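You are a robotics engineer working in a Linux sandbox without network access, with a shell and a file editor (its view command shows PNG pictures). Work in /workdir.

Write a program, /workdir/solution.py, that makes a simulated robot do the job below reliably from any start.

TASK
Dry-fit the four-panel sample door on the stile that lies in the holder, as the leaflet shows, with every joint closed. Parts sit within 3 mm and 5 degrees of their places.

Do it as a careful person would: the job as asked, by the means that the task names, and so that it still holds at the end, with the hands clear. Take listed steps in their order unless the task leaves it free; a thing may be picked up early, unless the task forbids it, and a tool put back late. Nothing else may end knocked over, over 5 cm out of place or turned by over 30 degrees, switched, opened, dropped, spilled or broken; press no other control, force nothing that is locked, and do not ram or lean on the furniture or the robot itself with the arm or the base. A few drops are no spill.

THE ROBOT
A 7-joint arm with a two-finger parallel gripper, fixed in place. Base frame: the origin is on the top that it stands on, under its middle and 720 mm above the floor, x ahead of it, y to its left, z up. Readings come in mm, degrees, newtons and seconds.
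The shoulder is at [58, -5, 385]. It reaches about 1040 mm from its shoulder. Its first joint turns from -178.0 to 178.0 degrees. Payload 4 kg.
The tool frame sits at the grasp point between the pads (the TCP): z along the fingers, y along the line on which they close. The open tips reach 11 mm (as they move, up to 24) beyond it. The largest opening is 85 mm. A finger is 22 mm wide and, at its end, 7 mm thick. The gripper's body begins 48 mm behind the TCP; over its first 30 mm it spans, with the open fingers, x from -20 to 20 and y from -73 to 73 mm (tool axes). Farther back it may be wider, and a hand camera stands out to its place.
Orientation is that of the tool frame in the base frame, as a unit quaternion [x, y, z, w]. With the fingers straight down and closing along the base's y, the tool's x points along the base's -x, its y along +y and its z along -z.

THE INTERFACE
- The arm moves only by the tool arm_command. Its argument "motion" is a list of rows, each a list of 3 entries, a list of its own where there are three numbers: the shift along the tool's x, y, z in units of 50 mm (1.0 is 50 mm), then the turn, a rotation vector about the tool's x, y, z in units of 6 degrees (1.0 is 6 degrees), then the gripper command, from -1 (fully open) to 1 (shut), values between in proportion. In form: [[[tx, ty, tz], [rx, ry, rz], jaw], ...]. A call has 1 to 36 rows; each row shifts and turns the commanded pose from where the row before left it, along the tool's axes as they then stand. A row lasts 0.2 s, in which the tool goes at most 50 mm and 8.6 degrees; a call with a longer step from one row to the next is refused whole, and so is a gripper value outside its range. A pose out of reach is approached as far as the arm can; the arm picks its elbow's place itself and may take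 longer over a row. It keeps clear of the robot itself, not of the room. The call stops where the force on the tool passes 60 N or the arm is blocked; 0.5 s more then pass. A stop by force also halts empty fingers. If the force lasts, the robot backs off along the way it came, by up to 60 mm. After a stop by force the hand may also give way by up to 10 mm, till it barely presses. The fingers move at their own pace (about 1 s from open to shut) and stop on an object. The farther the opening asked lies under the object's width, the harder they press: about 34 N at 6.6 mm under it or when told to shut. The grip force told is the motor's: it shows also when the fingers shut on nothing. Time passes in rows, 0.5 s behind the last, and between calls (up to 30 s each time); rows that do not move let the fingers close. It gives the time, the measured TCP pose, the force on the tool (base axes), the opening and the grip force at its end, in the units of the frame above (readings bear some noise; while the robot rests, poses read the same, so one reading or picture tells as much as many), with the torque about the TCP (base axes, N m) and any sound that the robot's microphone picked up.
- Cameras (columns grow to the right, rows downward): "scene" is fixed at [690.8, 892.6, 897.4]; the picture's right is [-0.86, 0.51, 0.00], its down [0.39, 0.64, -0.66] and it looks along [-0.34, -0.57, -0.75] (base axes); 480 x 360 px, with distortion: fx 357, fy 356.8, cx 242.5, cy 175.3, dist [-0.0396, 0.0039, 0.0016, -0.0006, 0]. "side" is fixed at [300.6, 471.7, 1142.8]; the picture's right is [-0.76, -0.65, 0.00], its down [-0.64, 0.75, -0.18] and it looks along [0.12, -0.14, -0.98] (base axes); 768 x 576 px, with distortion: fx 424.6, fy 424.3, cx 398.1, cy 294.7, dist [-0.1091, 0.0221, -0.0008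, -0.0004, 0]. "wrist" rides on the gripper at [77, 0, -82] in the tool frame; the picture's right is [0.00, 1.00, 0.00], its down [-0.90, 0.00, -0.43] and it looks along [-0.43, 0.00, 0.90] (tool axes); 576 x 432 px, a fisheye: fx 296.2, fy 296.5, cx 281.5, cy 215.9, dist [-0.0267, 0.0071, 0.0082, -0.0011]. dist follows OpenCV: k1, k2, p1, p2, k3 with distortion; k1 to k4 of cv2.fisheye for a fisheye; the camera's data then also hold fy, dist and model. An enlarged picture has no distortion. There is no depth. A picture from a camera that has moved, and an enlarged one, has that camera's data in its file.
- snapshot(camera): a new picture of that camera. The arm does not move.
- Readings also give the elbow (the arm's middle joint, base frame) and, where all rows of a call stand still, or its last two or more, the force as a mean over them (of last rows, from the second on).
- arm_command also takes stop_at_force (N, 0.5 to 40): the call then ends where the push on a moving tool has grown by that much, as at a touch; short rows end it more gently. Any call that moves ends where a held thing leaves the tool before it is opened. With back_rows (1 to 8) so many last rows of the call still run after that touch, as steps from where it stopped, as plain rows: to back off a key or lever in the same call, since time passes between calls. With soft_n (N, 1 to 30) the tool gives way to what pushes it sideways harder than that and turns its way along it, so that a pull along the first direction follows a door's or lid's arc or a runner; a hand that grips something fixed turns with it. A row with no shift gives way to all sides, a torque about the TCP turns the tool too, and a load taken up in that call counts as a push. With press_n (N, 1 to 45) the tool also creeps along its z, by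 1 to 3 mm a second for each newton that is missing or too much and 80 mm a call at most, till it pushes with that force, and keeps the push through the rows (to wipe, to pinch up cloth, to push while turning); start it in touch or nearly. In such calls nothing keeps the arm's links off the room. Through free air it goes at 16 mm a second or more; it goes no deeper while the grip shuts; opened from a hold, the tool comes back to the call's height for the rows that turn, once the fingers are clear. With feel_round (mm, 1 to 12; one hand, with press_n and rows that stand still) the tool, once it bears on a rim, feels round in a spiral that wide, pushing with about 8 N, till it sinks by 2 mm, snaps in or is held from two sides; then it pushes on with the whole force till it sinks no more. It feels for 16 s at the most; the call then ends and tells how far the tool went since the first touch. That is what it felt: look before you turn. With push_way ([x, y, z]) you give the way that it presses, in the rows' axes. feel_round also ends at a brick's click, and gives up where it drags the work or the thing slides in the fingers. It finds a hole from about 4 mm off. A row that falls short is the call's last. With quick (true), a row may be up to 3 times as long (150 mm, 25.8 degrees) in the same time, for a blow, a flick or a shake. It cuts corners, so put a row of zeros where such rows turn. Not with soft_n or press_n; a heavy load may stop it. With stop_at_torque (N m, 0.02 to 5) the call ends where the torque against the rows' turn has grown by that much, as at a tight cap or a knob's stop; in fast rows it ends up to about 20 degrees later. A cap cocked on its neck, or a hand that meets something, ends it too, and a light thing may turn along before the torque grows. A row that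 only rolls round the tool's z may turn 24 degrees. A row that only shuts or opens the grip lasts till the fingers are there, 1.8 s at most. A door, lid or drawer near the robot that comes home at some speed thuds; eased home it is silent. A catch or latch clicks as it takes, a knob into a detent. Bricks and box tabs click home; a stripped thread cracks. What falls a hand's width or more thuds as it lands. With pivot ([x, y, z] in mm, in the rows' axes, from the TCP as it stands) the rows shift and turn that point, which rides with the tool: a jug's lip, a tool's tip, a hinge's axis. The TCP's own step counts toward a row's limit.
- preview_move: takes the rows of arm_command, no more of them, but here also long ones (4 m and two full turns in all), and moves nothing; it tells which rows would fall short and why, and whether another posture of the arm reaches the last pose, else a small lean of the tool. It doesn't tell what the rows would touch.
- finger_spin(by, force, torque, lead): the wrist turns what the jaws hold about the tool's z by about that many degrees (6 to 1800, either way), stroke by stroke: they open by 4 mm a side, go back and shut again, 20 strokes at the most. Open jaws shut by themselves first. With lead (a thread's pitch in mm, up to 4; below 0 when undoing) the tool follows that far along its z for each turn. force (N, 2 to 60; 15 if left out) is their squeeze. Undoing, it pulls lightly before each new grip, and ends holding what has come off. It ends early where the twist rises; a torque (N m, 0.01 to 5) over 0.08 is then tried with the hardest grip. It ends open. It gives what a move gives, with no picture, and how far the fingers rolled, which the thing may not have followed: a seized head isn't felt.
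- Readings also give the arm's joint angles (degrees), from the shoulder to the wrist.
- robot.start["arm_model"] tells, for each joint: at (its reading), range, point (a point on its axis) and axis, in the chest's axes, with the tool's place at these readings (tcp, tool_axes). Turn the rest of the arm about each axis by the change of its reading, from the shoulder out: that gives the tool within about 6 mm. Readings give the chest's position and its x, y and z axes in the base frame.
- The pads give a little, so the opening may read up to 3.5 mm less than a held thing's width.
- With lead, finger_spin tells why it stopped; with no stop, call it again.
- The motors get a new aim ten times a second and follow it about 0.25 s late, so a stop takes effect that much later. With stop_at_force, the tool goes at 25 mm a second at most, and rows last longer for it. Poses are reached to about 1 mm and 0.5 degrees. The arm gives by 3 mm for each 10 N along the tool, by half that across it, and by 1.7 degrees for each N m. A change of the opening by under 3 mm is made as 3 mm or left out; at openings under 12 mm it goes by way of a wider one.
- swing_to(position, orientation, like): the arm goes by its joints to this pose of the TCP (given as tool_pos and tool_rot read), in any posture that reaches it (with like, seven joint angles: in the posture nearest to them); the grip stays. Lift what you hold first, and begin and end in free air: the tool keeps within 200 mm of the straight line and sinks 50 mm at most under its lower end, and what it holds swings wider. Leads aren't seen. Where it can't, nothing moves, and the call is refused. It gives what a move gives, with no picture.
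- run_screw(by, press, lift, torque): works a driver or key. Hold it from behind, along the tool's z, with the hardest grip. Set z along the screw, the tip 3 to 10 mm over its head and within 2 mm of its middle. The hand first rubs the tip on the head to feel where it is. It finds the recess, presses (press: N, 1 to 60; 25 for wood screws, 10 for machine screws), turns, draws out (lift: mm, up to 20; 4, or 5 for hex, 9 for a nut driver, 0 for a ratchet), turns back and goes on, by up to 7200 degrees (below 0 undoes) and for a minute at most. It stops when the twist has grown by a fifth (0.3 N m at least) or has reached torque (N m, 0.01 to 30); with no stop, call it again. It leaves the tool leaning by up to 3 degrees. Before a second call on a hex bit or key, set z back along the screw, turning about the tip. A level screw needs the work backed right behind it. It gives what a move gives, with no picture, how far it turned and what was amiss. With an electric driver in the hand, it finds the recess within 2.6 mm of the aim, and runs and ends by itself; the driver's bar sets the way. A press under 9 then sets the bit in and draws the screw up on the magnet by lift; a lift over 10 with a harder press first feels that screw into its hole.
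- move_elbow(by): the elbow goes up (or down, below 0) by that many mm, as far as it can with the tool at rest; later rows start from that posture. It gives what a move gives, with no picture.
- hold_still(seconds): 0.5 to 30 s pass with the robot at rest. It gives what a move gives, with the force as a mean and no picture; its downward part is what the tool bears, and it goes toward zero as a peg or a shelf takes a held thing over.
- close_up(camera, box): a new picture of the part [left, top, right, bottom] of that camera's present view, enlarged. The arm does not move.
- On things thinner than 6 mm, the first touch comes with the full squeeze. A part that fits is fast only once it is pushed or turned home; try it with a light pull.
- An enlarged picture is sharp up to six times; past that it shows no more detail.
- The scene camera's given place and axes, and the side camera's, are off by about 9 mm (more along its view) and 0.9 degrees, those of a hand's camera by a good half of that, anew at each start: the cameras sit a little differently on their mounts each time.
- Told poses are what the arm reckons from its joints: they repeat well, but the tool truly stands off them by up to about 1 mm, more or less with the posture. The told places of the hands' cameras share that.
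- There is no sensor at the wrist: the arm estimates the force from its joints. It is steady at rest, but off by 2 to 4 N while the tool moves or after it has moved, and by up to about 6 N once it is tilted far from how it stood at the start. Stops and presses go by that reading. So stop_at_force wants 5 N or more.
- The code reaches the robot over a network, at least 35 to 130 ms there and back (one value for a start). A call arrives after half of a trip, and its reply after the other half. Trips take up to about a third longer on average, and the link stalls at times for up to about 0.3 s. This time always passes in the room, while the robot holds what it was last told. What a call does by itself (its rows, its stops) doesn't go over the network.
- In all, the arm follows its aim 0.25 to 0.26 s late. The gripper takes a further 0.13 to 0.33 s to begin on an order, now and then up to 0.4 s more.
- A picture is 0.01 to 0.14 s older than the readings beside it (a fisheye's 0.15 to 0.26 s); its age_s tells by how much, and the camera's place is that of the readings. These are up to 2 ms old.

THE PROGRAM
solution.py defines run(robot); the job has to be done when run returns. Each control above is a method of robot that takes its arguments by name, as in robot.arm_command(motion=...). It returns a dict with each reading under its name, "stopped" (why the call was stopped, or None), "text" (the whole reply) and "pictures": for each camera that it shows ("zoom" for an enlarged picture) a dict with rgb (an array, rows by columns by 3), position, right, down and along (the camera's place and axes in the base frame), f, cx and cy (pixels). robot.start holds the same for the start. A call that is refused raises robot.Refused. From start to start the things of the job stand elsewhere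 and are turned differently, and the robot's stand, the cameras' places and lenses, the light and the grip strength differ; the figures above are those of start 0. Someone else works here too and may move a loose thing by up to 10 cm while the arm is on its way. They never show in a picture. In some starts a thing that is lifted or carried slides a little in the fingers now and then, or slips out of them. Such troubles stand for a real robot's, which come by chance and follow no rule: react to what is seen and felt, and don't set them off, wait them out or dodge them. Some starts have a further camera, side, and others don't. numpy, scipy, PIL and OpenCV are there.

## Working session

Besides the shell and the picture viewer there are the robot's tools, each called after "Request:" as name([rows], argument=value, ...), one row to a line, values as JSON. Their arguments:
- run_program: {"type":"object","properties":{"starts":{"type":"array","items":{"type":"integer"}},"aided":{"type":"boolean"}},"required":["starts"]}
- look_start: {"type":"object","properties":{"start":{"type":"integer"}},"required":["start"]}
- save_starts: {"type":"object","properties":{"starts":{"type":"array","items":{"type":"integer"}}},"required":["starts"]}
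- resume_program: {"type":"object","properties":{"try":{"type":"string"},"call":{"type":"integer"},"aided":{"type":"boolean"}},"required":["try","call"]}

Start 0 reads:
t: 0.0
tool_pos: [541.3, 50.0, 309.2]
tool_rot: [0.0, 1.0, 0.0, 0.001]
wrist_force: [0.0, 0.0, 0.0]
torque: [0.0, 0.0, 0.0]
gripper_width: 85.3
grasp_force: 0.0
joint angles: [-26.9, 40.8, -58.2, 86.0, 35.5, 73.0, 144.5]
elbow: [298.0, -130.0, 706.8]
chest position: [-0.0, 0.1, 384.9]
chest axes: [[1.0, 0.0, 0.0], [0.0, 1.0, 0.0], [0.0, 0.0, 1.0]]
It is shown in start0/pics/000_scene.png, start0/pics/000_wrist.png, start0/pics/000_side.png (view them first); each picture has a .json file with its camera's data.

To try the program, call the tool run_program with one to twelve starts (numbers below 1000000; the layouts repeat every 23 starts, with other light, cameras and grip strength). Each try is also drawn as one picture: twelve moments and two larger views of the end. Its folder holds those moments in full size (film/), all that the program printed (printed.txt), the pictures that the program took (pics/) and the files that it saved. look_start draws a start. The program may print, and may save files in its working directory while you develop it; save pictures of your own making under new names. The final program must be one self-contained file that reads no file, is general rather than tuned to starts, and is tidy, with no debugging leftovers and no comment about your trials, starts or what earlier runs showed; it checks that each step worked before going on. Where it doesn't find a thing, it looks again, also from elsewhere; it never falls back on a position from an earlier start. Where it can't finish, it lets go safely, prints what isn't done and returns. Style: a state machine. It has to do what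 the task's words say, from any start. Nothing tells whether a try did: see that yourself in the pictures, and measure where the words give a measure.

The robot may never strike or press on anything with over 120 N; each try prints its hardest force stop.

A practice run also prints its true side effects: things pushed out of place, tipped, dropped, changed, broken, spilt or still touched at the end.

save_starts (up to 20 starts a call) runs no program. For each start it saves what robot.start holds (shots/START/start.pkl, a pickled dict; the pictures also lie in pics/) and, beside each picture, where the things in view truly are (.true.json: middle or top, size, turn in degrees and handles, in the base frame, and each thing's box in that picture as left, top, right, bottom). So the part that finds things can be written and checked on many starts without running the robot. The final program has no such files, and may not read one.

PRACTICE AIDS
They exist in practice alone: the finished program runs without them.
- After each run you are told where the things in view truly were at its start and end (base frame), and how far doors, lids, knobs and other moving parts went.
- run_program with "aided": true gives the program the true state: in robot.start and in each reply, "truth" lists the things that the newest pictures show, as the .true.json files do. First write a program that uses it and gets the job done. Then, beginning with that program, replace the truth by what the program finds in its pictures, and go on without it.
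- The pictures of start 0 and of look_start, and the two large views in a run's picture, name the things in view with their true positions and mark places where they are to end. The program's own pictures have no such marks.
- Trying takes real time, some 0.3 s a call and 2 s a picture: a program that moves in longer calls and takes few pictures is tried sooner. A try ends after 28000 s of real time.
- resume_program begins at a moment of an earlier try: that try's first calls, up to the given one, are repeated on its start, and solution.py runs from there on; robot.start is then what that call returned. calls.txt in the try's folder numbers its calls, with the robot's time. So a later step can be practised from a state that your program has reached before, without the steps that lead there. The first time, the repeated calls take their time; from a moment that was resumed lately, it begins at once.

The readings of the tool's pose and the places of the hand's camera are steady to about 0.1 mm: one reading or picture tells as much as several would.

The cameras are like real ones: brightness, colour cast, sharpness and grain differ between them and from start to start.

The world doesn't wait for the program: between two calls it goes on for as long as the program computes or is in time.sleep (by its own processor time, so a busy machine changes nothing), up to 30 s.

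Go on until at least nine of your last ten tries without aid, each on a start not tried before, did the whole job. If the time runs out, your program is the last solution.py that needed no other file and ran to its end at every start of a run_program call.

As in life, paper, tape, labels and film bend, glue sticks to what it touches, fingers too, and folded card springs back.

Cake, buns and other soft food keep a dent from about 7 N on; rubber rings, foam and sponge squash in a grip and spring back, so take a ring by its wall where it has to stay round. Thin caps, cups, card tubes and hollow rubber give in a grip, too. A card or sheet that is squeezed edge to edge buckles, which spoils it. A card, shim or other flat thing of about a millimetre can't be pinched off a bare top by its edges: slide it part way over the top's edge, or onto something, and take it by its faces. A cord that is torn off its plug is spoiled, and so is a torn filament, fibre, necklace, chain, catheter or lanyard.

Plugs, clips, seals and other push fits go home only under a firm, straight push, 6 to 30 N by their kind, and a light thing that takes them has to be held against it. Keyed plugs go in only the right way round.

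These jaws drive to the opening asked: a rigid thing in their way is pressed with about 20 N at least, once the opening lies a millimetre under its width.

```bash
cd /workdir; ls -laR . | head -50; for f in start0/pics/*.json; do echo $f; cat $f; echo; done; nproc; free -g; python3 -V
```

```text
.:
total 16
drwxr-xr-x  4 agent agent 4096 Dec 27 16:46 .
drwxr-xr-x 22 root  root  4096 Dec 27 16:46 ..
drwxr-xr-x  2 agent agent 4096 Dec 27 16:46 pics
drwxr-xr-x  3 agent agent 4096 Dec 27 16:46 start0

./pics:
total 8
drwxr-xr-x 2 agent agent 4096 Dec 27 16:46 .
drwxr-xr-x 4 agent agent 4096 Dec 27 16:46 ..

./start0:
total 12
drwxr-xr-x 3 agent agent 4096 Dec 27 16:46 .
drwxr-xr-x 4 agent agent 4096 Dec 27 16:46 ..
drwxr-xr-x 2 agent agent 4096 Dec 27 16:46 pics

./start0/pics:
total 1356
drwxr-xr-x 2 agent agent   4096 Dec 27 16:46 .
drwxr-xr-x 3 agent agent   4096 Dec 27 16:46 ..
-rw-r--r-- 1 agent agent    273 Jan  1  1970 000_scene.json
-rw-r--r-- 1 agent agent 315275 Jan  1  1970 000_scene.png
-rw-r--r-- 1 agent agent    272 Jan  1  1970 000_side.json
-rw-r--r-- 1 agent agent 663308 Jan  1  1970 000_side.png
-rw-r--r-- 1 agent agent    267 Jan  1  1970 000_wrist.json
-rw-r--r-- 1 agent agent 388252 Jan  1  1970 000_wrist.png
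start0/pics/000_scene.json
{"position": [690.8, 892.6, 897.4], "right": [-0.8577, 0.5142, 0.0], "down": [0.3863, 0.6444, -0.6599], "along": [-0.3393, -0.566, -0.7513], "f": 357.0, "cx": 242.5, "cy": 175.3, "fy": 356.8, "dist": [-0.0396, 0.0039, 0.0016, -0.0006, 0], "model": "radial", "age_s": 0.045}
start0/pics/000_side.json
{"position": [300.6, 471.7, 1142.8], "right": [-0.7619, -0.6477, 0.0], "down": [-0.6366, 0.749, -0.1838], "along": [0.119, -0.14, -0.983], "f": 424.6, "cx": 398.1, "cy": 294.7, "fy": 424.3, "dist": [-0.1091, 0.0221, -0.0008, -0.0004, 0], "model": "radial", "age_s": 0.091}
start0/pics/000_wrist.json
{"position": [464.6, 50.2, 390.5], "right": [-0.0026, 1.0, 0.0019], "down": [0.9013, 0.0016, 0.4331], "along": [0.433, 0.0028, -0.9013], "f": 296.2, "cx": 281.5, "cy": 215.9, "fy": 296.5, "dist": [-0.0267, 0.0071, 0.0082, -0.0011], "model": "fisheye", "age_s": 0.201}
2
               total        used        free      shared  buff/cache   available
Mem:               3           0           3           0           0           3
Swap:              0           0           0
Python 3.13.15
```

View /workdir/start0/pics/000_scene.png

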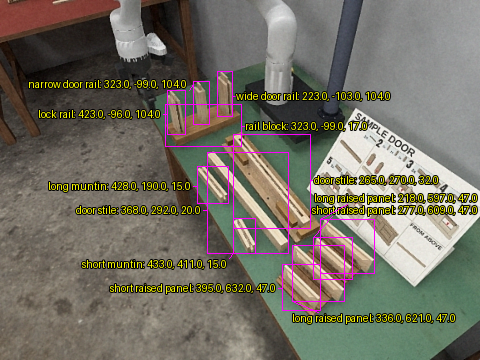

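View /workdir/start0/pics/000_wrist.png

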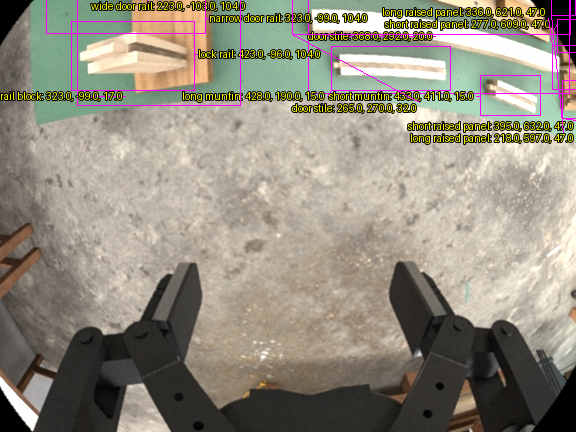

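View /workdir/start0/pics/000_side.png

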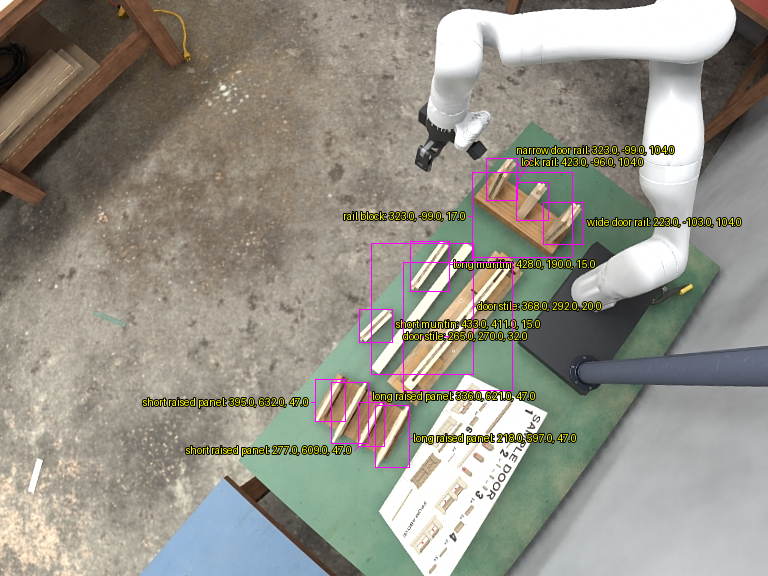

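Request:
save_starts(starts=[0,1,2,3,4,5,6,7,8,9,10,11])

```text
shots/0: start.pkl, pics/000_scene.true.json, pics/000_wrist.true.json, pics/000_side.true.json
shots/1: start.pkl, pics/000_scene.true.json, pics/000_wrist.true.json, pics/000_side.true.json
shots/2: start.pkl, pics/000_scene.true.json, pics/000_wrist.true.json, pics/000_side.true.json
shots/3: start.pkl, pics/000_scene.true.json, pics/000_wrist.true.json, pics/000_side.true.json
shots/4: start.pkl, pics/000_scene.true.json, pics/000_wrist.true.json, pics/000_side.true.json
shots/5: start.pkl, pics/000_scene.true.json, pics/000_wrist.true.json, pics/000_side.true.json
shots/6: start.pkl, pics/000_scene.true.json, pics/000_wrist.true.json, pics/000_side.true.json
shots/7: start.pkl, pics/000_scene.true.json, pics/000_wrist.true.json, pics/000_side.true.json
shots/8: start.pkl, pics/000_scene.true.json, pics/000_wrist.true.json, pics/000_side.true.json
shots/9: start.pkl, pics/000_scene.true.json, pics/000_wrist.true.json, pics/000_side.true.json
shots/10: start.pkl, pics/000_scene.true.json, pics/000_wrist.true.json, pics/000_side.true.json
shots/11: start.pkl, pics/000_scene.true.json, pics/000_wrist.true.json, pics/000_side.true.json
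```

```bash
cd /workdir; ls -R shots/0; cat shots/0/pics/000_scene.true.json; echo; python3 -c "
import pickle
d=pickle.load(open('shots/0/start.pkl','rb'))
for k,v in d.items():
    if k=='pictures':
        for c,p in v.items(): print(c,{kk:(vv.shape if kk=='rgb' else vv) for kk,vv in p.items()})
    else: print(k,v)
"; pip list 2>/dev/null
```

```text
shots/0:
pics
start.pkl

shots/0/pics:
000_scene.json
000_scene.png
000_scene.true.json
000_side.json
000_side.png
000_side.true.json
000_wrist.json
000_wrist.png
000_wrist.true.json
{"time_s": 0.0, "things": [{"name": "door stile", "centre": [368.0, 292.0, 20.0], "size": [424.0, 26.0, 40.0], "yaw": 93.0, "tilt": 180, "foot_top_z": [0.0, 40.0], "box": [207, 152, 288, 253]}, {"name": "wide door rail", "centre": [223.0, -103.0, 104.0], "size": [60.0, 26.0, 188.0], "yaw": 92.0, "tilt": 0, "foot_top_z": [10.0, 198.0], "box": [217, 71, 232, 116]}, {"name": "lock rail", "centre": [423.0, -96.0, 104.0], "size": [50.0, 26.0, 188.0], "yaw": 92.0, "tilt": 0, "foot_top_z": [10.0, 198.0], "box": [167, 90, 185, 134]}, {"name": "narrow door rail", "centre": [323.0, -99.0, 104.0], "size": [40.0, 26.0, 188.0], "yaw": 92.0, "tilt": 0, "foot_top_z": [10.0, 198.0], "box": [193, 81, 209, 124]}, {"name": "short raised panel", "centre": [395.0, 632.0, 47.0], "size": [114.0, 16.0, 70.0], "yaw": 101.0, "tilt": 0, "foot_top_z": [12.0, 83.0], "box": [282, 264, 320, 310]}, {"name": "short raised panel", "centre": [277.0, 609.0, 47.0], "size": [114.0, 16.0, 70.0], "yaw": 101.0, "tilt": 0, "foot_top_z": [12.0, 83.0], "box": [313, 237, 352, 279]}, {"name": "short muntin", "centre": [433.0, 411.0, 15.0], "size": [112.0, 26.0, 30.0], "yaw": 85.0, "tilt": 0, "foot_top_z": [0.0, 30.0], "box": [233, 218, 255, 253]}, {"name": "long raised panel", "centre":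 [336.0, 621.0, 47.0], "size": [164.0, 16.0, 70.0], "yaw": 101.0, "tilt": 0, "foot_top_z": [12.0, 83.0], "box": [292, 245, 344, 301]}, {"name": "long raised panel", "centre": [218.0, 597.0, 47.0], "size": [164.0, 16.0, 70.0], "yaw": 101.0, "tilt": 0, "foot_top_z": [12.0, 83.0], "box": [320, 219, 374, 273]}, {"name": "long muntin", "centre": [428.0, 190.0, 15.0], "size": [162.0, 26.0, 30.0], "yaw": 95.0, "tilt": 0, "foot_top_z": [0.0, 30.0], "box": [197, 166, 228, 203]}, {"name": "door stile", "centre": [265.0, 270.0, 32.0], "size": [424.0, 26.0, 40.0], "yaw": 90.0, "tilt": 0, "foot_top_z": [12.0, 52.0], "box": [233, 134, 310, 228]}, {"name": "rail block", "centre": [323.0, -99.0, 17.0], "size": [100.0, 270.0, 34.0], "yaw": 92.0, "tilt": 0, "foot_top_z": [0.0, 34.0], "box": [165, 104, 241, 146]}]}
stopped None
text t: 0.0
tool_pos: [541.3, 50.0, 309.2]
tool_rot: [0.0, 1.0, 0.0, 0.001]
wrist_force: [0.0, 0.0, 0.0]
torque: [0.0, 0.0, 0.0]
gripper_width: 85.3
grasp_force: 0.0
joint angles: [-26.9, 40.8, -58.2, 86.0, 35.5, 73.0, 144.5]
elbow: [298.0, -130.0, 706.8]
chest position: [-0.0, 0.1, 384.9]
chest axes: [[1.0, 0.0, 0.0], [0.0, 1.0, 0.0], [0.0, 0.0, 1.0]]
t 0.0
tool_pos [541.3, 50.0, 309.2]
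tool_rot [0.0, 1.0, 0.0, 0.001]
wrist_force [0.0, 0.0, 0.0]
torque [0.0, 0.0, 0.0]
gripper_width 85.3
grasp_force 0.0
joint angles [-26.9, 40.8, -58.2, 86.0, 35.5, 73.0, 144.5]
elbow [298.0, -130.0, 706.8]
chest position [-0.0, 0.1, 384.9]
chest axes [[1.0, 0.0, 0.0], [0.0, 1.0, 0.0], [0.0, 0.0, 1.0]]
scene {'position': array([690.8, 892.6, 897.4]), 'right': array([-0.8577,  0.5142,  0.    ]), 'down': array([ 0.3863,  0.6444, -0.6599]), 'along': array([-0.3393, -0.566 , -0.7513]), 'f': 357.0, 'cx': 242.5, 'cy': 175.3, 'fy': 356.8, 'dist': array([-0.0396,  0.0039,  0.0016, -0.0006,  0.    ]), 'model': 'radial', 'age_s': 0.045, 'rgb': (360, 480, 3)}
wrist {'position': array([464.6,  50.2, 390.5]), 'right': array([-0.0026,  1.    ,  0.0019]), 'down': array([0.9013, 0.0016, 0.4331]), 'along': array([ 0.433 ,  0.0028, -0.9013]), 'f': 296.2, 'cx': 281.5, 'cy': 215.9, 'fy': 296.5, 'dist': array([-0.0267,  0.0071,  0.0082, -0.0011]), 'model': 'fisheye', 'age_s': 0.201, 'rgb': (432, 576, 3)}
side {'position': array([ 300.6,  471.7, 1142.8]), 'right': array([-0.7619, -0.6477,  0.    ]), 'down': array([-0.6366,  0.749 , -0.1838]), 'along': array([ 0.119, -0.14 , -0.983]), 'f': 424.6, 'cx': 398.1, 'cy': 294.7, 'fy': 424.3, 'dist': array([-0.1091,  0.0221, -0.0008, -0.0004,  0.    ]), 'model': 'radial', 'age_s': 0.091, 'rgb': (576, 768, 3)}
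arm_model {'at': [-26.85, 40.85, -58.15, 85.95, 35.54, 72.98, 144.53], 'range': [[-175.0, 175.0], [-126.0, 126.0], [-175.0, 175.0], [2.0, 145.0], [-175.0, 175.0], [-117.0, 117.0], [-175.0, 175.0]], 'point': [[60.0, 0.0, -128.3], [57.6, -4.8, 0.0], [177.5, -72.6, 159.2], [298.1, -129.9, 321.9], [458.4, -9.3, 264.8], [540.8, 49.6, 234.0], [541.0, 49.9, 66.5]], 'axis': [[0.0, 0.0, 1.0], [0.4517, 0.8922, 0.0], [-0.5836, 0.2954, -0.7564], [-0.3349, 0.761, 0.5556], [-0.7791, -0.5553, 0.2909], [-0.5806, 0.8142, -0.0007], [-0.002, -0.0006, 1.0]], 'slides': [False, False, False, False, False, False, False], 'tcp': [541.3, 49.9, -75.5], 'tool_axes': [[-1.0, -0.0003, -0.002], [-0.0003, 1.0, 0.0006], [0.002, 0.0006, -1.0]]}
```

```bash
cd /workdir; cat > solution.py <<'EOF'
import numpy as np
def run(robot):
    r = robot.close_up(camera="scene", box=[305, 105, 480, 290])
    print(r['text'])
    print({k:(v.shape if k=='rgb' else v) for k,v in r['pictures']['zoom'].items()})
    r = robot.close_up(camera="side", box=[375, 370, 555, 576])
    r = robot.close_up(camera="side", box=[300, 230, 540, 410])
    r = robot.close_up(camera="scene", box=[160, 60, 260, 150])
    r = robot.close_up(camera="scene", box=[190, 120, 330, 260])
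    r = robot.close_up(camera="scene", box=[270, 210, 390, 320])
EOF
python3 - <<'EOF'
import json
for s in range(12):
    d=json.load(open(f'shots/{s}/pics/000_scene.true.json'))
    print(s)
    for t in sorted(d['things'],key=lambda t:t['name']): print('   ',t['name'],t['centre'],t['size'],t['yaw'],t['tilt'])
EOF
```

```text
0
    door stile [368.0, 292.0, 20.0] [424.0, 26.0, 40.0] 93.0 180
    door stile [265.0, 270.0, 32.0] [424.0, 26.0, 40.0] 90.0 0
    lock rail [423.0, -96.0, 104.0] [50.0, 26.0, 188.0] 92.0 0
    long muntin [428.0, 190.0, 15.0] [162.0, 26.0, 30.0] 95.0 0
    long raised panel [336.0, 621.0, 47.0] [164.0, 16.0, 70.0] 101.0 0
    long raised panel [218.0, 597.0, 47.0] [164.0, 16.0, 70.0] 101.0 0
    narrow door rail [323.0, -99.0, 104.0] [40.0, 26.0, 188.0] 92.0 0
    rail block [323.0, -99.0, 17.0] [100.0, 270.0, 34.0] 92.0 0
    short muntin [433.0, 411.0, 15.0] [112.0, 26.0, 30.0] 85.0 0
    short raised panel [395.0, 632.0, 47.0] [114.0, 16.0, 70.0] 101.0 0
    short raised panel [277.0, 609.0, 47.0] [114.0, 16.0, 70.0] 101.0 0
    wide door rail [223.0, -103.0, 104.0] [60.0, 26.0, 188.0] 92.0 0
1
    door stile [369.0, 289.0, 20.0] [424.0, 26.0, 40.0] 91.0 180
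    door stile [265.0, 270.0, 32.0] [424.0, 26.0, 40.0] 90.0 0
    leaflet [-27.0, 541.0, 133.0] [420.0, 193.0, 265.0] 93.0 0
    lock rail [357.0, -25.0, 104.0] [50.0, 26.0, 188.0] 118.0 0
    long muntin [431.0, 228.0, 15.0] [162.0, 26.0, 30.0] 89.0 0
    long raised panel [308.0, 653.0, 47.0] [164.0, 16.0, 70.0] 113.0 0
    long raised panel [198.0, 606.0, 47.0] [164.0, 16.0, 70.0] 113.0 0
    narrow door rail [269.0, -72.0, 104.0] [40.0, 26.0, 188.0] 118.0 0
    panel stand [280.0, 641.0, 10.0] [130.0, 220.0, 20.0] 113.0 0
    short muntin [423.0, 445.0, 15.0] [112.0, 26.0, 30.0] 96.0 0
    short raised panel [363.0, 677.0, 47.0] [114.0, 16.0, 70.0] 113.0 0
    short raised panel [253.0, 629.0, 47.0] [114.0, 16.0, 70.0] 113.0 0
    wide door rail [181.0, -120.0, 104.0] [60.0, 26.0, 188.0] 118.0 0
2
    door stile [365.0, -146.0, 20.0] [424.0, 26.0, 40.0] 47.0 180
    door stile [308.0, -67.0, 32.0] [424.0, 26.0, 40.0] 45.0 0
    lock rail [105.0, -338.0, 104.0] [50.0, 26.0, 188.0] 53.0 0
    long muntin [341.0, -262.0, 15.0] [162.0, 26.0, 30.0] 49.0 0
    long raised panel [631.0, 177.0, 47.0] [164.0, 16.0, 70.0] 61.0 0
    long raised panel [526.0, 235.0, 47.0] [164.0, 16.0, 70.0] 61.0 0
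    narrow door rail [25.0, -278.0, 104.0] [40.0, 26.0, 188.0] 53.0 0
    short muntin [537.0, -76.0, 15.0] [112.0, 26.0, 30.0] 43.0 0
    short raised panel [684.0, 148.0, 47.0] [114.0, 16.0, 70.0] 61.0 0
    short raised panel [579.0, 206.0, 47.0] [114.0, 16.0, 70.0] 61.0 0
    wide door rail [-55.0, -218.0, 104.0] [60.0, 26.0, 188.0] 53.0 0
3
    door stile [349.0, 273.0, 20.0] [424.0, 26.0, 40.0] 91.0 180
    door stile [265.0, 270.0, 32.0] [424.0, 26.0, 40.0] 90.0 0
    lock rail [385.0, -110.0, 104.0] [50.0, 26.0, 188.0] 84.0 0
    long muntin [422.0, 146.0, 15.0] [162.0, 26.0, 30.0] 89.0 0
    long raised panel [313.0, 638.0, 47.0] [164.0, 16.0, 70.0] 104.0 0
    long raised panel [197.0, 608.0, 47.0] [164.0, 16.0, 70.0] 104.0 0
    narrow door rail [285.0, -100.0, 104.0] [40.0, 26.0, 188.0] 84.0 0
    rail block [285.0, -100.0, 17.0] [100.0, 270.0, 34.0] 84.0 0
    short muntin [413.0, 388.0, 15.0] [112.0, 26.0, 30.0] 92.0 0
    short raised panel [372.0, 652.0, 47.0] [114.0, 16.0, 70.0] 104.0 0
    short raised panel [255.0, 623.0, 47.0] [114.0, 16.0, 70.0] 104.0 0
    wide door rail [186.0, -90.0, 104.0] [60.0, 26.0, 188.0] 84.0 0
4
    door stile [367.0, 257.0, 20.0] [424.0, 26.0, 40.0] 88.0 180
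    door stile [265.0, 270.0, 32.0] [424.0, 26.0, 40.0] 90.0 0
    leaflet [-18.0, 617.0, 133.0] [420.0, 193.0, 265.0] 80.0 0
    lock rail [364.0, -125.0, 104.0] [50.0, 26.0, 188.0] 68.0 0
    long muntin [438.0, 151.0, 15.0] [162.0, 26.0, 30.0] 87.0 0
    long raised panel [296.0, 633.0, 47.0] [164.0, 16.0, 70.0] 82.0 0
    long raised panel [177.0, 650.0, 47.0] [164.0, 16.0, 70.0] 82.0 0
    narrow door rail [271.0, -88.0, 104.0] [40.0, 26.0, 188.0] 68.0 0
    short muntin [448.0, 425.0, 15.0] [112.0, 26.0, 30.0] 88.0 0
    short raised panel [355.0, 624.0, 47.0] [114.0, 16.0, 70.0] 82.0 0
    short raised panel [237.0, 641.0, 47.0] [114.0, 16.0, 70.0] 82.0 0
    wide door rail [178.0, -50.0, 104.0] [60.0, 26.0, 188.0] 68.0 0
5
    door stile [370.0, -136.0, 20.0] [424.0, 26.0, 40.0] 44.0 180
    door stile [308.0, -67.0, 32.0] [424.0, 26.0, 40.0] 45.0 0
    lock rail [141.0, -330.0, 104.0] [50.0, 26.0, 188.0] 63.0 0
    long muntin [357.0, -240.0, 15.0] [162.0, 26.0, 30.0] 34.0 0
    long raised panel [596.0, 118.0, 47.0] [164.0, 16.0, 70.0] 14.0 0
    long raised panel [567.0, 235.0, 47.0] [164.0, 16.0, 70.0] 14.0 0
    narrow door rail [51.0, -285.0, 104.0] [40.0, 26.0, 188.0] 63.0 0
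    short muntin [484.0, -108.0, 15.0] [112.0, 26.0, 30.0] 38.0 0
    short raised panel [611.0, 60.0, 47.0] [114.0, 16.0, 70.0] 14.0 0
    short raised panel [582.0, 176.0, 47.0] [114.0, 16.0, 70.0] 14.0 0
    wide door rail [-38.0, -240.0, 104.0] [60.0, 26.0, 188.0] 63.0 0
6
    door stile [365.0, 259.0, 20.0] [424.0, 26.0, 40.0] 92.0 180
    door stile [265.0, 270.0, 32.0] [424.0, 26.0, 40.0] 90.0 0
    lock rail [390.0, -50.0, 104.0] [50.0, 26.0, 188.0] 111.0 0
    long muntin [425.0, 206.0, 15.0] [162.0, 26.0, 30.0] 84.0 0
    long raised panel [272.0, 595.0, 47.0] [164.0, 16.0, 70.0] 82.0 0
    long raised panel [153.0, 613.0, 47.0] [164.0, 16.0, 70.0] 82.0 0
    narrow door rail [297.0, -87.0, 104.0] [40.0, 26.0, 188.0] 111.0 0
    rail block [297.0, -87.0, 17.0] [100.0, 270.0, 34.0] 111.0 0
    short muntin [429.0, 444.0, 15.0] [112.0, 26.0, 30.0] 80.0 0
    short raised panel [332.0, 587.0, 47.0] [114.0, 16.0, 70.0] 82.0 0
    short raised panel [213.0, 604.0, 47.0] [114.0, 16.0, 70.0] 82.0 0
    wide door rail [204.0, -123.0, 104.0] [60.0, 26.0, 188.0] 111.0 0
7
    door stile [388.0, -142.0, 20.0] [424.0, 26.0, 40.0] 45.0 180
    door stile [308.0, -67.0, 32.0] [424.0, 26.0, 40.0] 45.0 0
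    lock rail [117.0, -330.0, 104.0] [50.0, 26.0, 188.0] 59.0 0
    long muntin [369.0, -231.0, 15.0] [162.0, 26.0, 30.0] 47.0 0
    long raised panel [569.0, 179.0, 47.0] [164.0, 16.0, 70.0] 68.0 0
    long raised panel [458.0, 224.0, 47.0] [164.0, 16.0, 70.0] 68.0 0
    narrow door rail [31.0, -278.0, 104.0] [40.0, 26.0, 188.0] 59.0 0
    short muntin [530.0, -84.0, 15.0] [112.0, 26.0, 30.0] 35.0 0
    short raised panel [624.0, 156.0, 47.0] [114.0, 16.0, 70.0] 68.0 0
    short raised panel [513.0, 202.0, 47.0] [114.0, 16.0, 70.0] 68.0 0
    wide door rail [-54.0, -225.0, 104.0] [60.0, 26.0, 188.0] 59.0 0
8
    door stile [357.0, 260.0, 20.0] [424.0, 26.0, 40.0] 89.0 180
    door stile [265.0, 270.0, 32.0] [424.0, 26.0, 40.0] 90.0 0
    leaflet [17.0, 509.0, 133.0] [420.0, 193.0, 265.0] 89.0 0
    lock rail [389.0, -45.0, 104.0] [50.0, 26.0, 188.0] 91.0 0
    long muntin [430.0, 237.0, 15.0] [162.0, 26.0, 30.0] 93.0 0
    long raised panel [286.0, 658.0, 47.0] [164.0, 16.0, 70.0] 87.0 0
    long raised panel [166.0, 665.0, 47.0] [164.0, 16.0, 70.0] 87.0 0
    narrow door rail [289.0, -46.0, 104.0] [40.0, 26.0, 188.0] 91.0 0
    panel stand [256.0, 659.0, 10.0] [130.0, 220.0, 20.0] 87.0 0
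    short muntin [429.0, 420.0, 15.0] [112.0, 26.0, 30.0] 74.0 0
    short raised panel [346.0, 654.0, 47.0] [114.0, 16.0, 70.0] 87.0 0
    short raised panel [226.0, 661.0, 47.0] [114.0, 16.0, 70.0] 87.0 0
    wide door rail [189.0, -48.0, 104.0] [60.0, 26.0, 188.0] 91.0 0
9
    door stile [363.0, 268.0, 20.0] [424.0, 26.0, 40.0] 94.0 180
    door stile [265.0, 220.0, 32.0] [424.0, 26.0, 40.0] 90.0 0
    lock rail [350.0, -107.0, 104.0] [50.0, 26.0, 188.0] 117.0 0
    long muntin [424.0, 153.0, 15.0] [162.0, 26.0, 30.0] 86.0 0
    long raised panel [335.0, 598.0, 47.0] [164.0, 16.0, 70.0] 78.0 0
    long raised panel [218.0, 623.0, 47.0] [164.0, 16.0, 70.0] 78.0 0
    narrow door rail [261.0, -153.0, 104.0] [40.0, 26.0, 188.0] 117.0 0
    short muntin [427.0, 344.0, 15.0] [112.0, 26.0, 30.0] 92.0 0
    short raised panel [394.0, 585.0, 47.0] [114.0, 16.0, 70.0] 78.0 0
    short raised panel [277.0, 611.0, 47.0] [114.0, 16.0, 70.0] 78.0 0
    wide door rail [171.0, -198.0, 104.0] [60.0, 26.0, 188.0] 117.0 0
10
    door stile [366.0, 314.0, 20.0] [424.0, 26.0, 40.0] 88.0 180
    door stile [265.0, 270.0, 32.0] [424.0, 26.0, 40.0] 90.0 0
    lock rail [398.0, -123.0, 104.0] [50.0, 26.0, 188.0] 75.0 0
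    long muntin [428.0, 137.0, 15.0] [162.0, 26.0, 30.0] 98.0 0
    long raised panel [302.0, 661.0, 47.0] [164.0, 16.0, 70.0] 86.0 0
    long raised panel [182.0, 670.0, 47.0] [164.0, 16.0, 70.0] 86.0 0
    narrow door rail [302.0, -98.0, 104.0] [40.0, 26.0, 188.0] 75.0 0
    short muntin [431.0, 382.0, 15.0] [112.0, 26.0, 30.0] 91.0 0
    short raised panel [361.0, 657.0, 47.0] [114.0, 16.0, 70.0] 86.0 0
    short raised panel [242.0, 666.0, 47.0] [114.0, 16.0, 70.0] 86.0 0
    wide door rail [205.0, -72.0, 104.0] [60.0, 26.0, 188.0] 75.0 0
11
    door stile [372.0, 302.0, 20.0] [424.0, 26.0, 40.0] 91.0 180
    door stile [265.0, 270.0, 32.0] [424.0, 26.0, 40.0] 90.0 0
    leaflet [0.0, 608.0, 133.0] [420.0, 193.0, 265.0] 91.0 0
    lock rail [362.0, -60.0, 104.0] [50.0, 26.0, 188.0] 103.0 0
    long muntin [438.0, 186.0, 15.0] [162.0, 26.0, 30.0] 87.0 0
    long raised panel [350.0, 646.0, 47.0] [164.0, 16.0, 70.0] 92.0 0
    long raised panel [230.0, 642.0, 47.0] [164.0, 16.0, 70.0] 92.0 0
    narrow door rail [265.0, -83.0, 104.0] [40.0, 26.0, 188.0] 103.0 0
    short muntin [421.0, 382.0, 15.0] [112.0, 26.0, 30.0] 91.0 0
    short raised panel [410.0, 648.0, 47.0] [114.0, 16.0, 70.0] 92.0 0
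    short raised panel [290.0, 644.0, 47.0] [114.0, 16.0, 70.0] 92.0 0
    wide door rail [167.0, -107.0, 104.0] [60.0, 26.0, 188.0] 103.0 0
```

Request:
run_program(starts=[0], aided=true)

```text
start 0: the program ran to its end; ended at 0 s after 6 calls; force stops 0; side effects: none; picture: runs/002_start0/film.png
truly, at the start (base frame, mm): door stile middle [368.0, 292.0, 20.0], turned 93.0 degrees; wide door rail middle [223.0, -103.0, 104.0], turned 92.0 degrees; lock rail middle [423.0, -96.0, 104.0], turned 92.0 degrees; narrow door rail middle [323.0, -99.0, 104.0], turned 92.0 degrees; short raised panel middle [395.0, 632.0, 47.0], turned 101.0 degrees; short raised panel middle [277.0, 609.0, 47.0], turned 101.0 degrees; short muntin middle [433.0, 411.0, 15.0], turned 85.0 degrees; long raised panel middle [336.0, 621.0, 47.0], turned 101.0 degrees; long raised panel middle [218.0, 597.0, 47.0], turned 101.0 degrees; long muntin middle [428.0, 190.0, 15.0], turned 95.0 degrees; door stile middle [265.0, 270.0, 32.0], turned 90.0 degrees; rail block middle [323.0, -99.0, 17.0], turned 92.0 degrees
truly, at the end (base frame, mm): door stile middle [368.0, 292.0, 20.0], turned 93.0 degrees; wide door rail middle [223.0, -103.0, 104.0], turned 92.0 degrees; lock rail middle [423.0, -96.0, 104.0], turned 92.0 degrees; narrow door rail middle [323.0, -99.0, 104.0], turned 92.0 degrees; short raised panel middle [395.0, 632.0, 47.0], turned 101.0 degrees; short raised panel middle [277.0, 609.0, 47.0], turned 101.0 degrees; short muntin middle [433.0, 411.0, 15.0], turned 85.0 degrees; long raised panel middle [336.0, 621.0, 47.0], turned 101.0 degrees; long raised panel middle [218.0, 597.0, 47.0], turned 101.0 degrees; long muntin middle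 [428.0, 190.0, 15.0], turned 95.0 degrees; door stile middle [265.0, 270.0, 32.0], turned 90.0 degrees; rail block middle [323.0, -99.0, 17.0], turned 92.0 degrees
1.90 times; it has an f, cx and cy of its own
{'position': array([690.8, 892.6, 897.4]), 'right': array([-0.8577,  0.5142,  0.    ]), 'down': array([ 0.3863,  0.6444, -0.6599]), 'along': array([-0.3393, -0.566 , -0.7513]), 'f': 677.0, 'cx': -4.0, 'cy': 136.7, 'age_s': 0.039, 'rgb': (358, 480, 3)}
```

```bash
cd /workdir; ls -R runs/002_start0; cat runs/002_start0/calls.txt
```

```text
runs/002_start0:
calls.txt
film
film.png
pics
printed.txt
solution.py

runs/002_start0/film:
00_0s.png
01_0s.png
02_0s.png
03_0s.png
04_0s.png
05_0s.png
06_0s.png
07_0s.png
08_0s.png
09_0s.png
10_0s.png
11_0s.png

runs/002_start0/pics:
000_scene.json
000_scene.png
000_side.json
000_side.png
000_wrist.json
000_wrist.png
001_zoom.json
001_zoom.png
002_zoom.json
002_zoom.png
003_zoom.json
003_zoom.png
004_zoom.json
004_zoom.png
005_zoom.json
005_zoom.png
006_zoom.json
006_zoom.png
1 0.1 s close_up
2 0.1 s close_up
3 0.2 s close_up
4 0.2 s close_up
5 0.3 s close_up
6 0.4 s close_up
```

View /workdir/runs/002_start0/film.png

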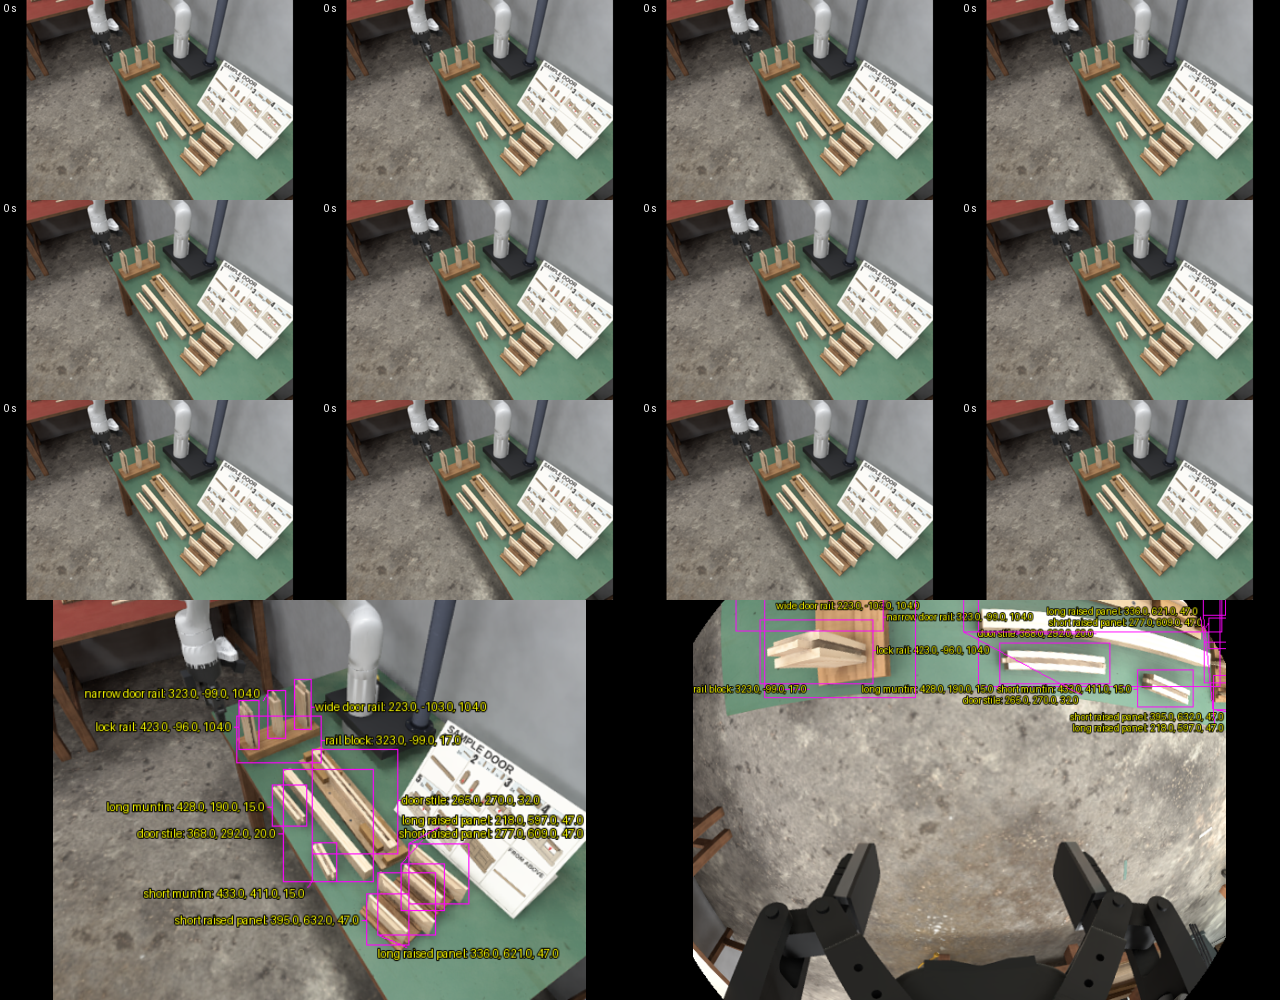

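View /workdir/runs/002_start0/pics/001_zoom.png

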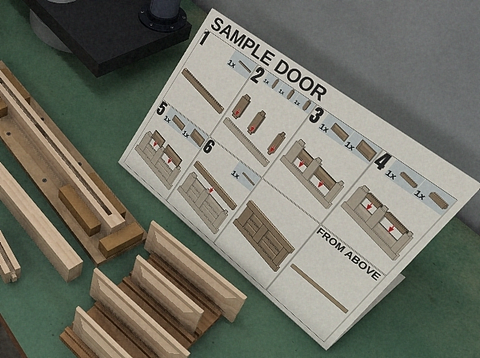

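View /workdir/runs/002_start0/pics/002_zoom.png

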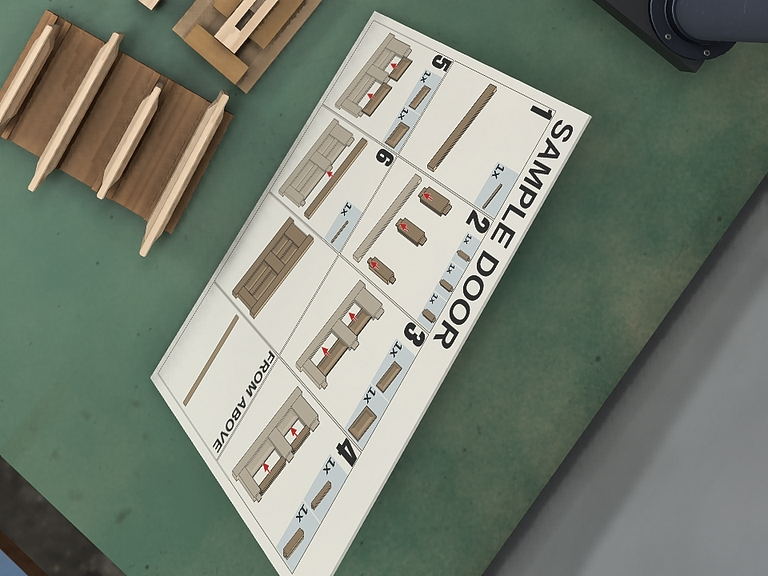

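View /workdir/runs/002_start0/pics/003_zoom.png

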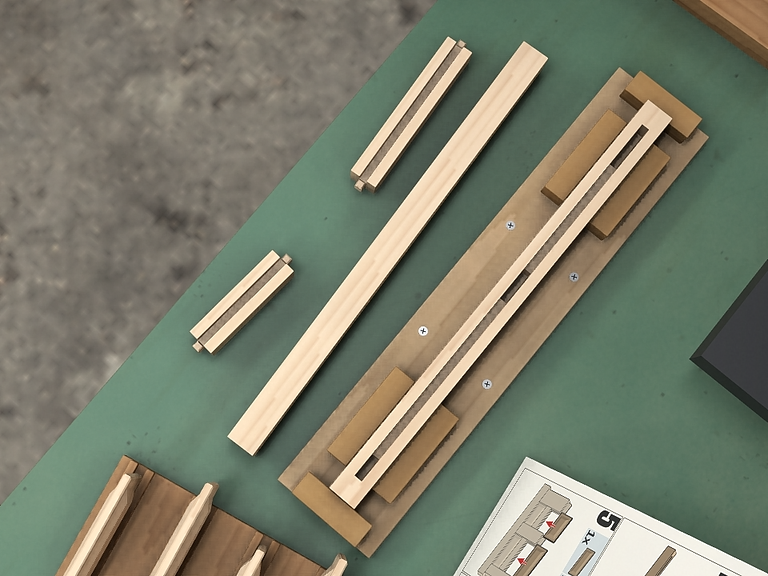

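View /workdir/runs/002_start0/pics/004_zoom.png

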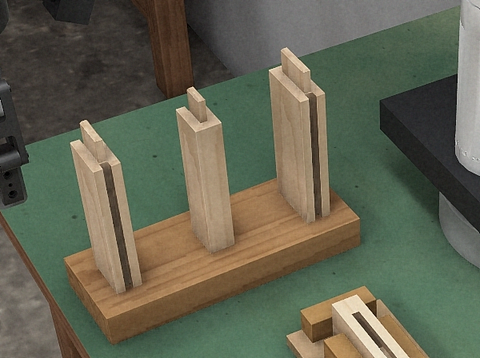

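```bash
cd /workdir; cat > solution.py <<'EOF'
import numpy as np
from scipy.spatial.transform import Rotation as Rot
def look(robot, campos, target, yaw=None):
    # put the wrist camera at campos looking at target
    pass
def down(yaw):
    # tool x along yaw
    c,s=np.cos(np.radians(yaw)),np.sin(np.radians(yaw))
    x=np.array([c,s,0]);z=np.array([0,0,-1.]);y=np.cross(z,x)
    return np.column_stack([x,y,z])
def go(robot,p,R):
    r=robot.swing_to(position=list(map(float,p)),orientation=list(map(float,Rot.from_matrix(R).as_quat())))
    print(r['text'])
    return r
def run(robot):
    for b in ([340,110,420,170],[365,135,445,195],[400,150,480,210],[305,150,385,210],[330,180,410,240],[370,210,450,270]):
        robot.close_up(camera="scene", box=b)
    # leaflet with the wrist camera: camera behind, looking to -x
    R=down(0)
    R=Rot.from_euler('y',30,degrees=True).as_matrix()@R
    go(robot,[230,560,300],R)
    robot.snapshot(camera='wrist')
    robot.close_up(camera='wrist',box=[120,40,460,295])
    go(robot,[300,270,250],down(0))
    r=robot.snapshot(camera='wrist')
    print(r['text'])
    go(robot,[300,270,250],down(90))
    robot.snapshot(camera='wrist')
    go(robot,[300,-100,330],down(90))
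    robot.snapshot(camera='wrist')
    go(robot,[300,-100,330],down(0))
    robot.snapshot(camera='wrist')
EOF
```

```text
(no output)
```

Request:
run_program(starts=[0], aided=true)

```text
start 0: the program ran to its end; ended at 30 s after 17 calls; force stops 0; side effects: none; picture: runs/003_start0/film.png
truly, at the start (base frame, mm): door stile middle [368.0, 292.0, 20.0], turned 93.0 degrees; wide door rail middle [223.0, -103.0, 104.0], turned 92.0 degrees; lock rail middle [423.0, -96.0, 104.0], turned 92.0 degrees; narrow door rail middle [323.0, -99.0, 104.0], turned 92.0 degrees; short raised panel middle [395.0, 632.0, 47.0], turned 101.0 degrees; short raised panel middle [277.0, 609.0, 47.0], turned 101.0 degrees; short muntin middle [433.0, 411.0, 15.0], turned 85.0 degrees; long raised panel middle [336.0, 621.0, 47.0], turned 101.0 degrees; long raised panel middle [218.0, 597.0, 47.0], turned 101.0 degrees; long muntin middle [428.0, 190.0, 15.0], turned 95.0 degrees; door stile middle [265.0, 270.0, 32.0], turned 90.0 degrees; rail block middle [323.0, -99.0, 17.0], turned 92.0 degrees
truly, at the end (base frame, mm): door stile middle [368.0, 292.0, 20.0], turned 93.0 degrees; wide door rail middle [223.0, -103.0, 104.0], turned 92.0 degrees; lock rail middle [423.0, -96.0, 104.0], turned 92.0 degrees; narrow door rail middle [323.0, -99.0, 104.0], turned 92.0 degrees; short raised panel middle [395.0, 632.0, 47.0], turned 101.0 degrees; short raised panel middle [277.0, 609.0, 47.0], turned 101.0 degrees; short muntin middle [433.0, 411.0, 15.0], turned 85.0 degrees; long raised panel middle [336.0, 621.0, 47.0], turned 101.0 degrees; long raised panel middle [218.0, 597.0, 47.0], turned 101.0 degrees; long muntin middle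 [428.0, 190.0, 15.0], turned 95.0 degrees; door stile middle [265.0, 270.0, 32.0], turned 90.0 degrees; rail block middle [323.0, -99.0, 17.0], turned 92.0 degrees
t: 11.3
tool_pos: [230.3, 559.8, 299.6]
tool_rot: [0.966, 0.002, -0.259, 0.0]
wrist_force: [-0.2, 0.5, -1.3]
torque: [-0.08, -0.13, -0.22]
gripper_width: 85.3
grasp_force: 0.0
joint angles: [59.1, 54.0, -1.9, 47.9, -24.2, 93.6, -58.5]
elbow: [239.1, 288.8, 632.1]
chest position: [-0.0, 0.1, 384.9]
chest axes: [[1.0, 0.0, 0.0], [0.0, 1.0, 0.0], [0.0, 0.0, 1.0]]
t: 15.2
tool_pos: [299.7, 269.9, 250.4]
tool_rot: [1.0, 0.001, -0.002, -0.001]
wrist_force: [0.1, -0.4, -0.4]
torque: [0.03, -0.03, -0.17]
gripper_width: 85.3
grasp_force: 0.1
joint angles: [54.0, 19.2, 7.6, 115.9, -3.8, 45.2, -44.0]
elbow: [145.9, 108.9, 782.0]
chest position: [-0.0, 0.1, 384.9]
chest axes: [[1.0, 0.0, 0.0], [0.0, 1.0, 0.0], [0.0, 0.0, 1.0]]
taken
t: 18.9
tool_pos: [299.6, 270.2, 249.6]
tool_rot: [0.707, 0.707, -0.001, 0.001]
wrist_force: [0.3, -0.1, -1.0]
torque: [-0.06, 0.16, -0.11]
gripper_width: 85.3
grasp_force: 0.0
joint angles: [12.6, 27.7, -48.9, 114.4, 27.3, 50.0, 13.6]
elbow: [248.9, 34.0, 759.0]
chest position: [-0.0, 0.1, 384.9]
chest axes: [[1.0, 0.0, 0.0], [0.0, 1.0, 0.0], [0.0, 0.0, 1.0]]
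t: 24.7
tool_pos: [300.1, -99.7, 330.3]
tool_rot: [0.706, 0.708, 0.0, -0.002]
wrist_force: [0.2, 0.4, 0.3]
torque: [0.02, 0.0, -0.03]
gripper_width: 85.3
grasp_force: 0.0
joint angles: [-20.5, -0.9, 2.4, 122.7, -0.1, 58.4, 113.0]
elbow: [51.9, -2.9, 805.9]
chest position: [-0.0, 0.1, 384.9]
chest axes: [[1.0, 0.0, 0.0], [0.0, 1.0, 0.0], [0.0, 0.0, 1.0]]
t: 30.1
tool_pos: [300.2, -99.7, 329.4]
tool_rot: [1.0, 0.002, -0.001, -0.003]
wrist_force: [0.9, 0.6, -1.1]
torque: [-0.14, 0.23, -0.1]
gripper_width: 85.3
grasp_force: 0.0
joint angles: [-21.1, -0.8, 2.0, 122.8, -0.2, 58.2, 23.4]
elbow: [53.2, -2.8, 806.0]
chest position: [-0.0, 0.1, 384.9]
chest axes: [[1.0, 0.0, 0.0], [0.0, 1.0, 0.0], [0.0, 0.0, 1.0]]
```

```bash
cd /workdir/runs/003_start0; ls pics; cat calls.txt; python3 -c "
from PIL import Image
ims=[Image.open(f'pics/00{i}_zoom.png') for i in range(1,7)]
W=Image.new('RGB',(1440,720))
for i,m in enumerate(ims): W.paste(m,((i%3)*480,(i//3)*360))
W.save('/tmp/a.png')"
```

```text
000_scene.json
000_scene.png
000_side.json
000_side.png
000_wrist.json
000_wrist.png
001_zoom.json
001_zoom.png
002_zoom.json
002_zoom.png
003_zoom.json
003_zoom.png
004_zoom.json
004_zoom.png
005_zoom.json
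005_zoom.png
006_zoom.json
006_zoom.png
009_wrist.json
009_wrist.png
010_zoom.json
010_zoom.png
012_wrist.json
012_wrist.png
015_wrist.json
015_wrist.png
018_wrist.json
018_wrist.png
021_wrist.json
021_wrist.png
1 0.1 s close_up
2 0.1 s close_up
3 0.2 s close_up
4 0.3 s close_up
5 0.3 s close_up
6 0.4 s close_up
7 11.3 s swing_to
8 11.3 s snapshot
9 11.4 s close_up
10 15.2 s swing_to
11 15.2 s snapshot
12 18.9 s swing_to
13 19.0 s snapshot
14 24.7 s swing_to
15 24.8 s snapshot
16 30.1 s swing_to
17 30.1 s snapshot
```

View /tmp/a.png

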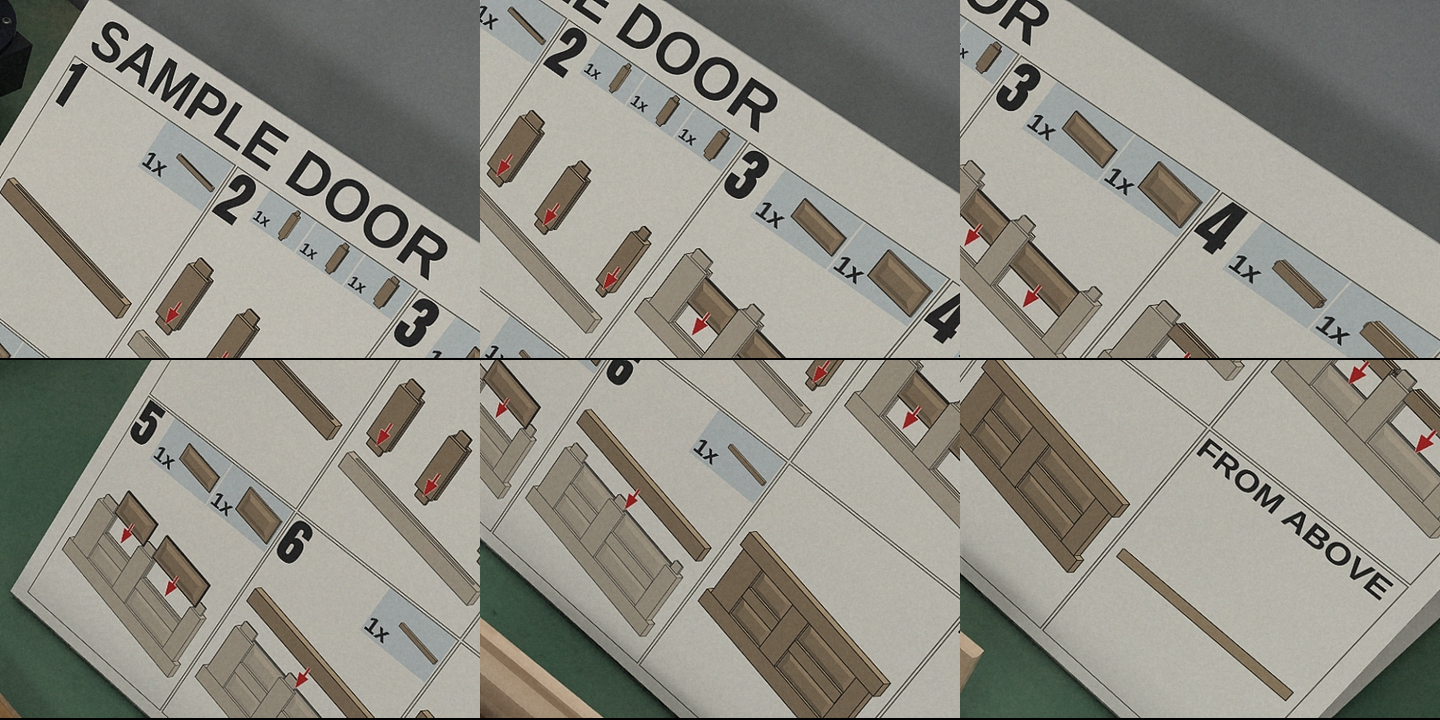

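View /workdir/runs/003_start0/pics/010_zoom.png

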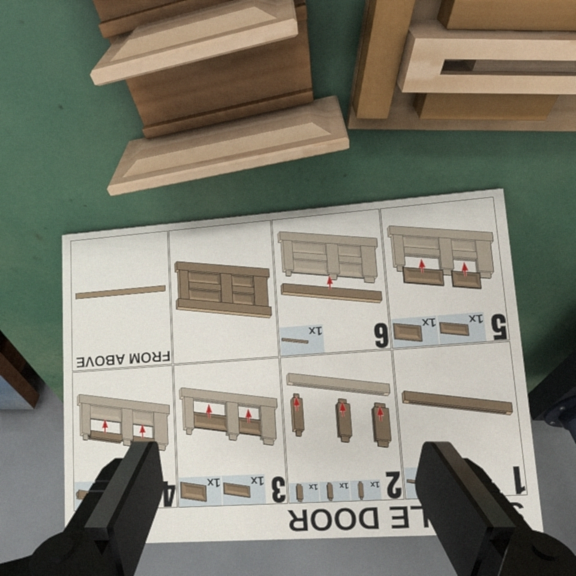

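```bash
cd /workdir/runs/003_start0; cat pics/010_zoom.json; python3 -c "
from PIL import Image
ims=[Image.open(f'pics/0{i}_wrist.png') for i in (12,15,18,21)]
W=Image.new('RGB',(1152,864))
for i,m in enumerate(ims): W.paste(m,((i%2)*576,(i//2)*432))
W.save('/tmp/a.png')"
```

```text
{"position": [337.9, 560.8, 331.3], "right": [0.0054, -1.0, -0.0015], "down": [-0.5676, -0.0043, 0.8233], "along": [-0.8233, -0.0036, -0.5676], "f": 373.7, "cx": 268.6, "cy": 379.6, "age_s": 0.223}
```

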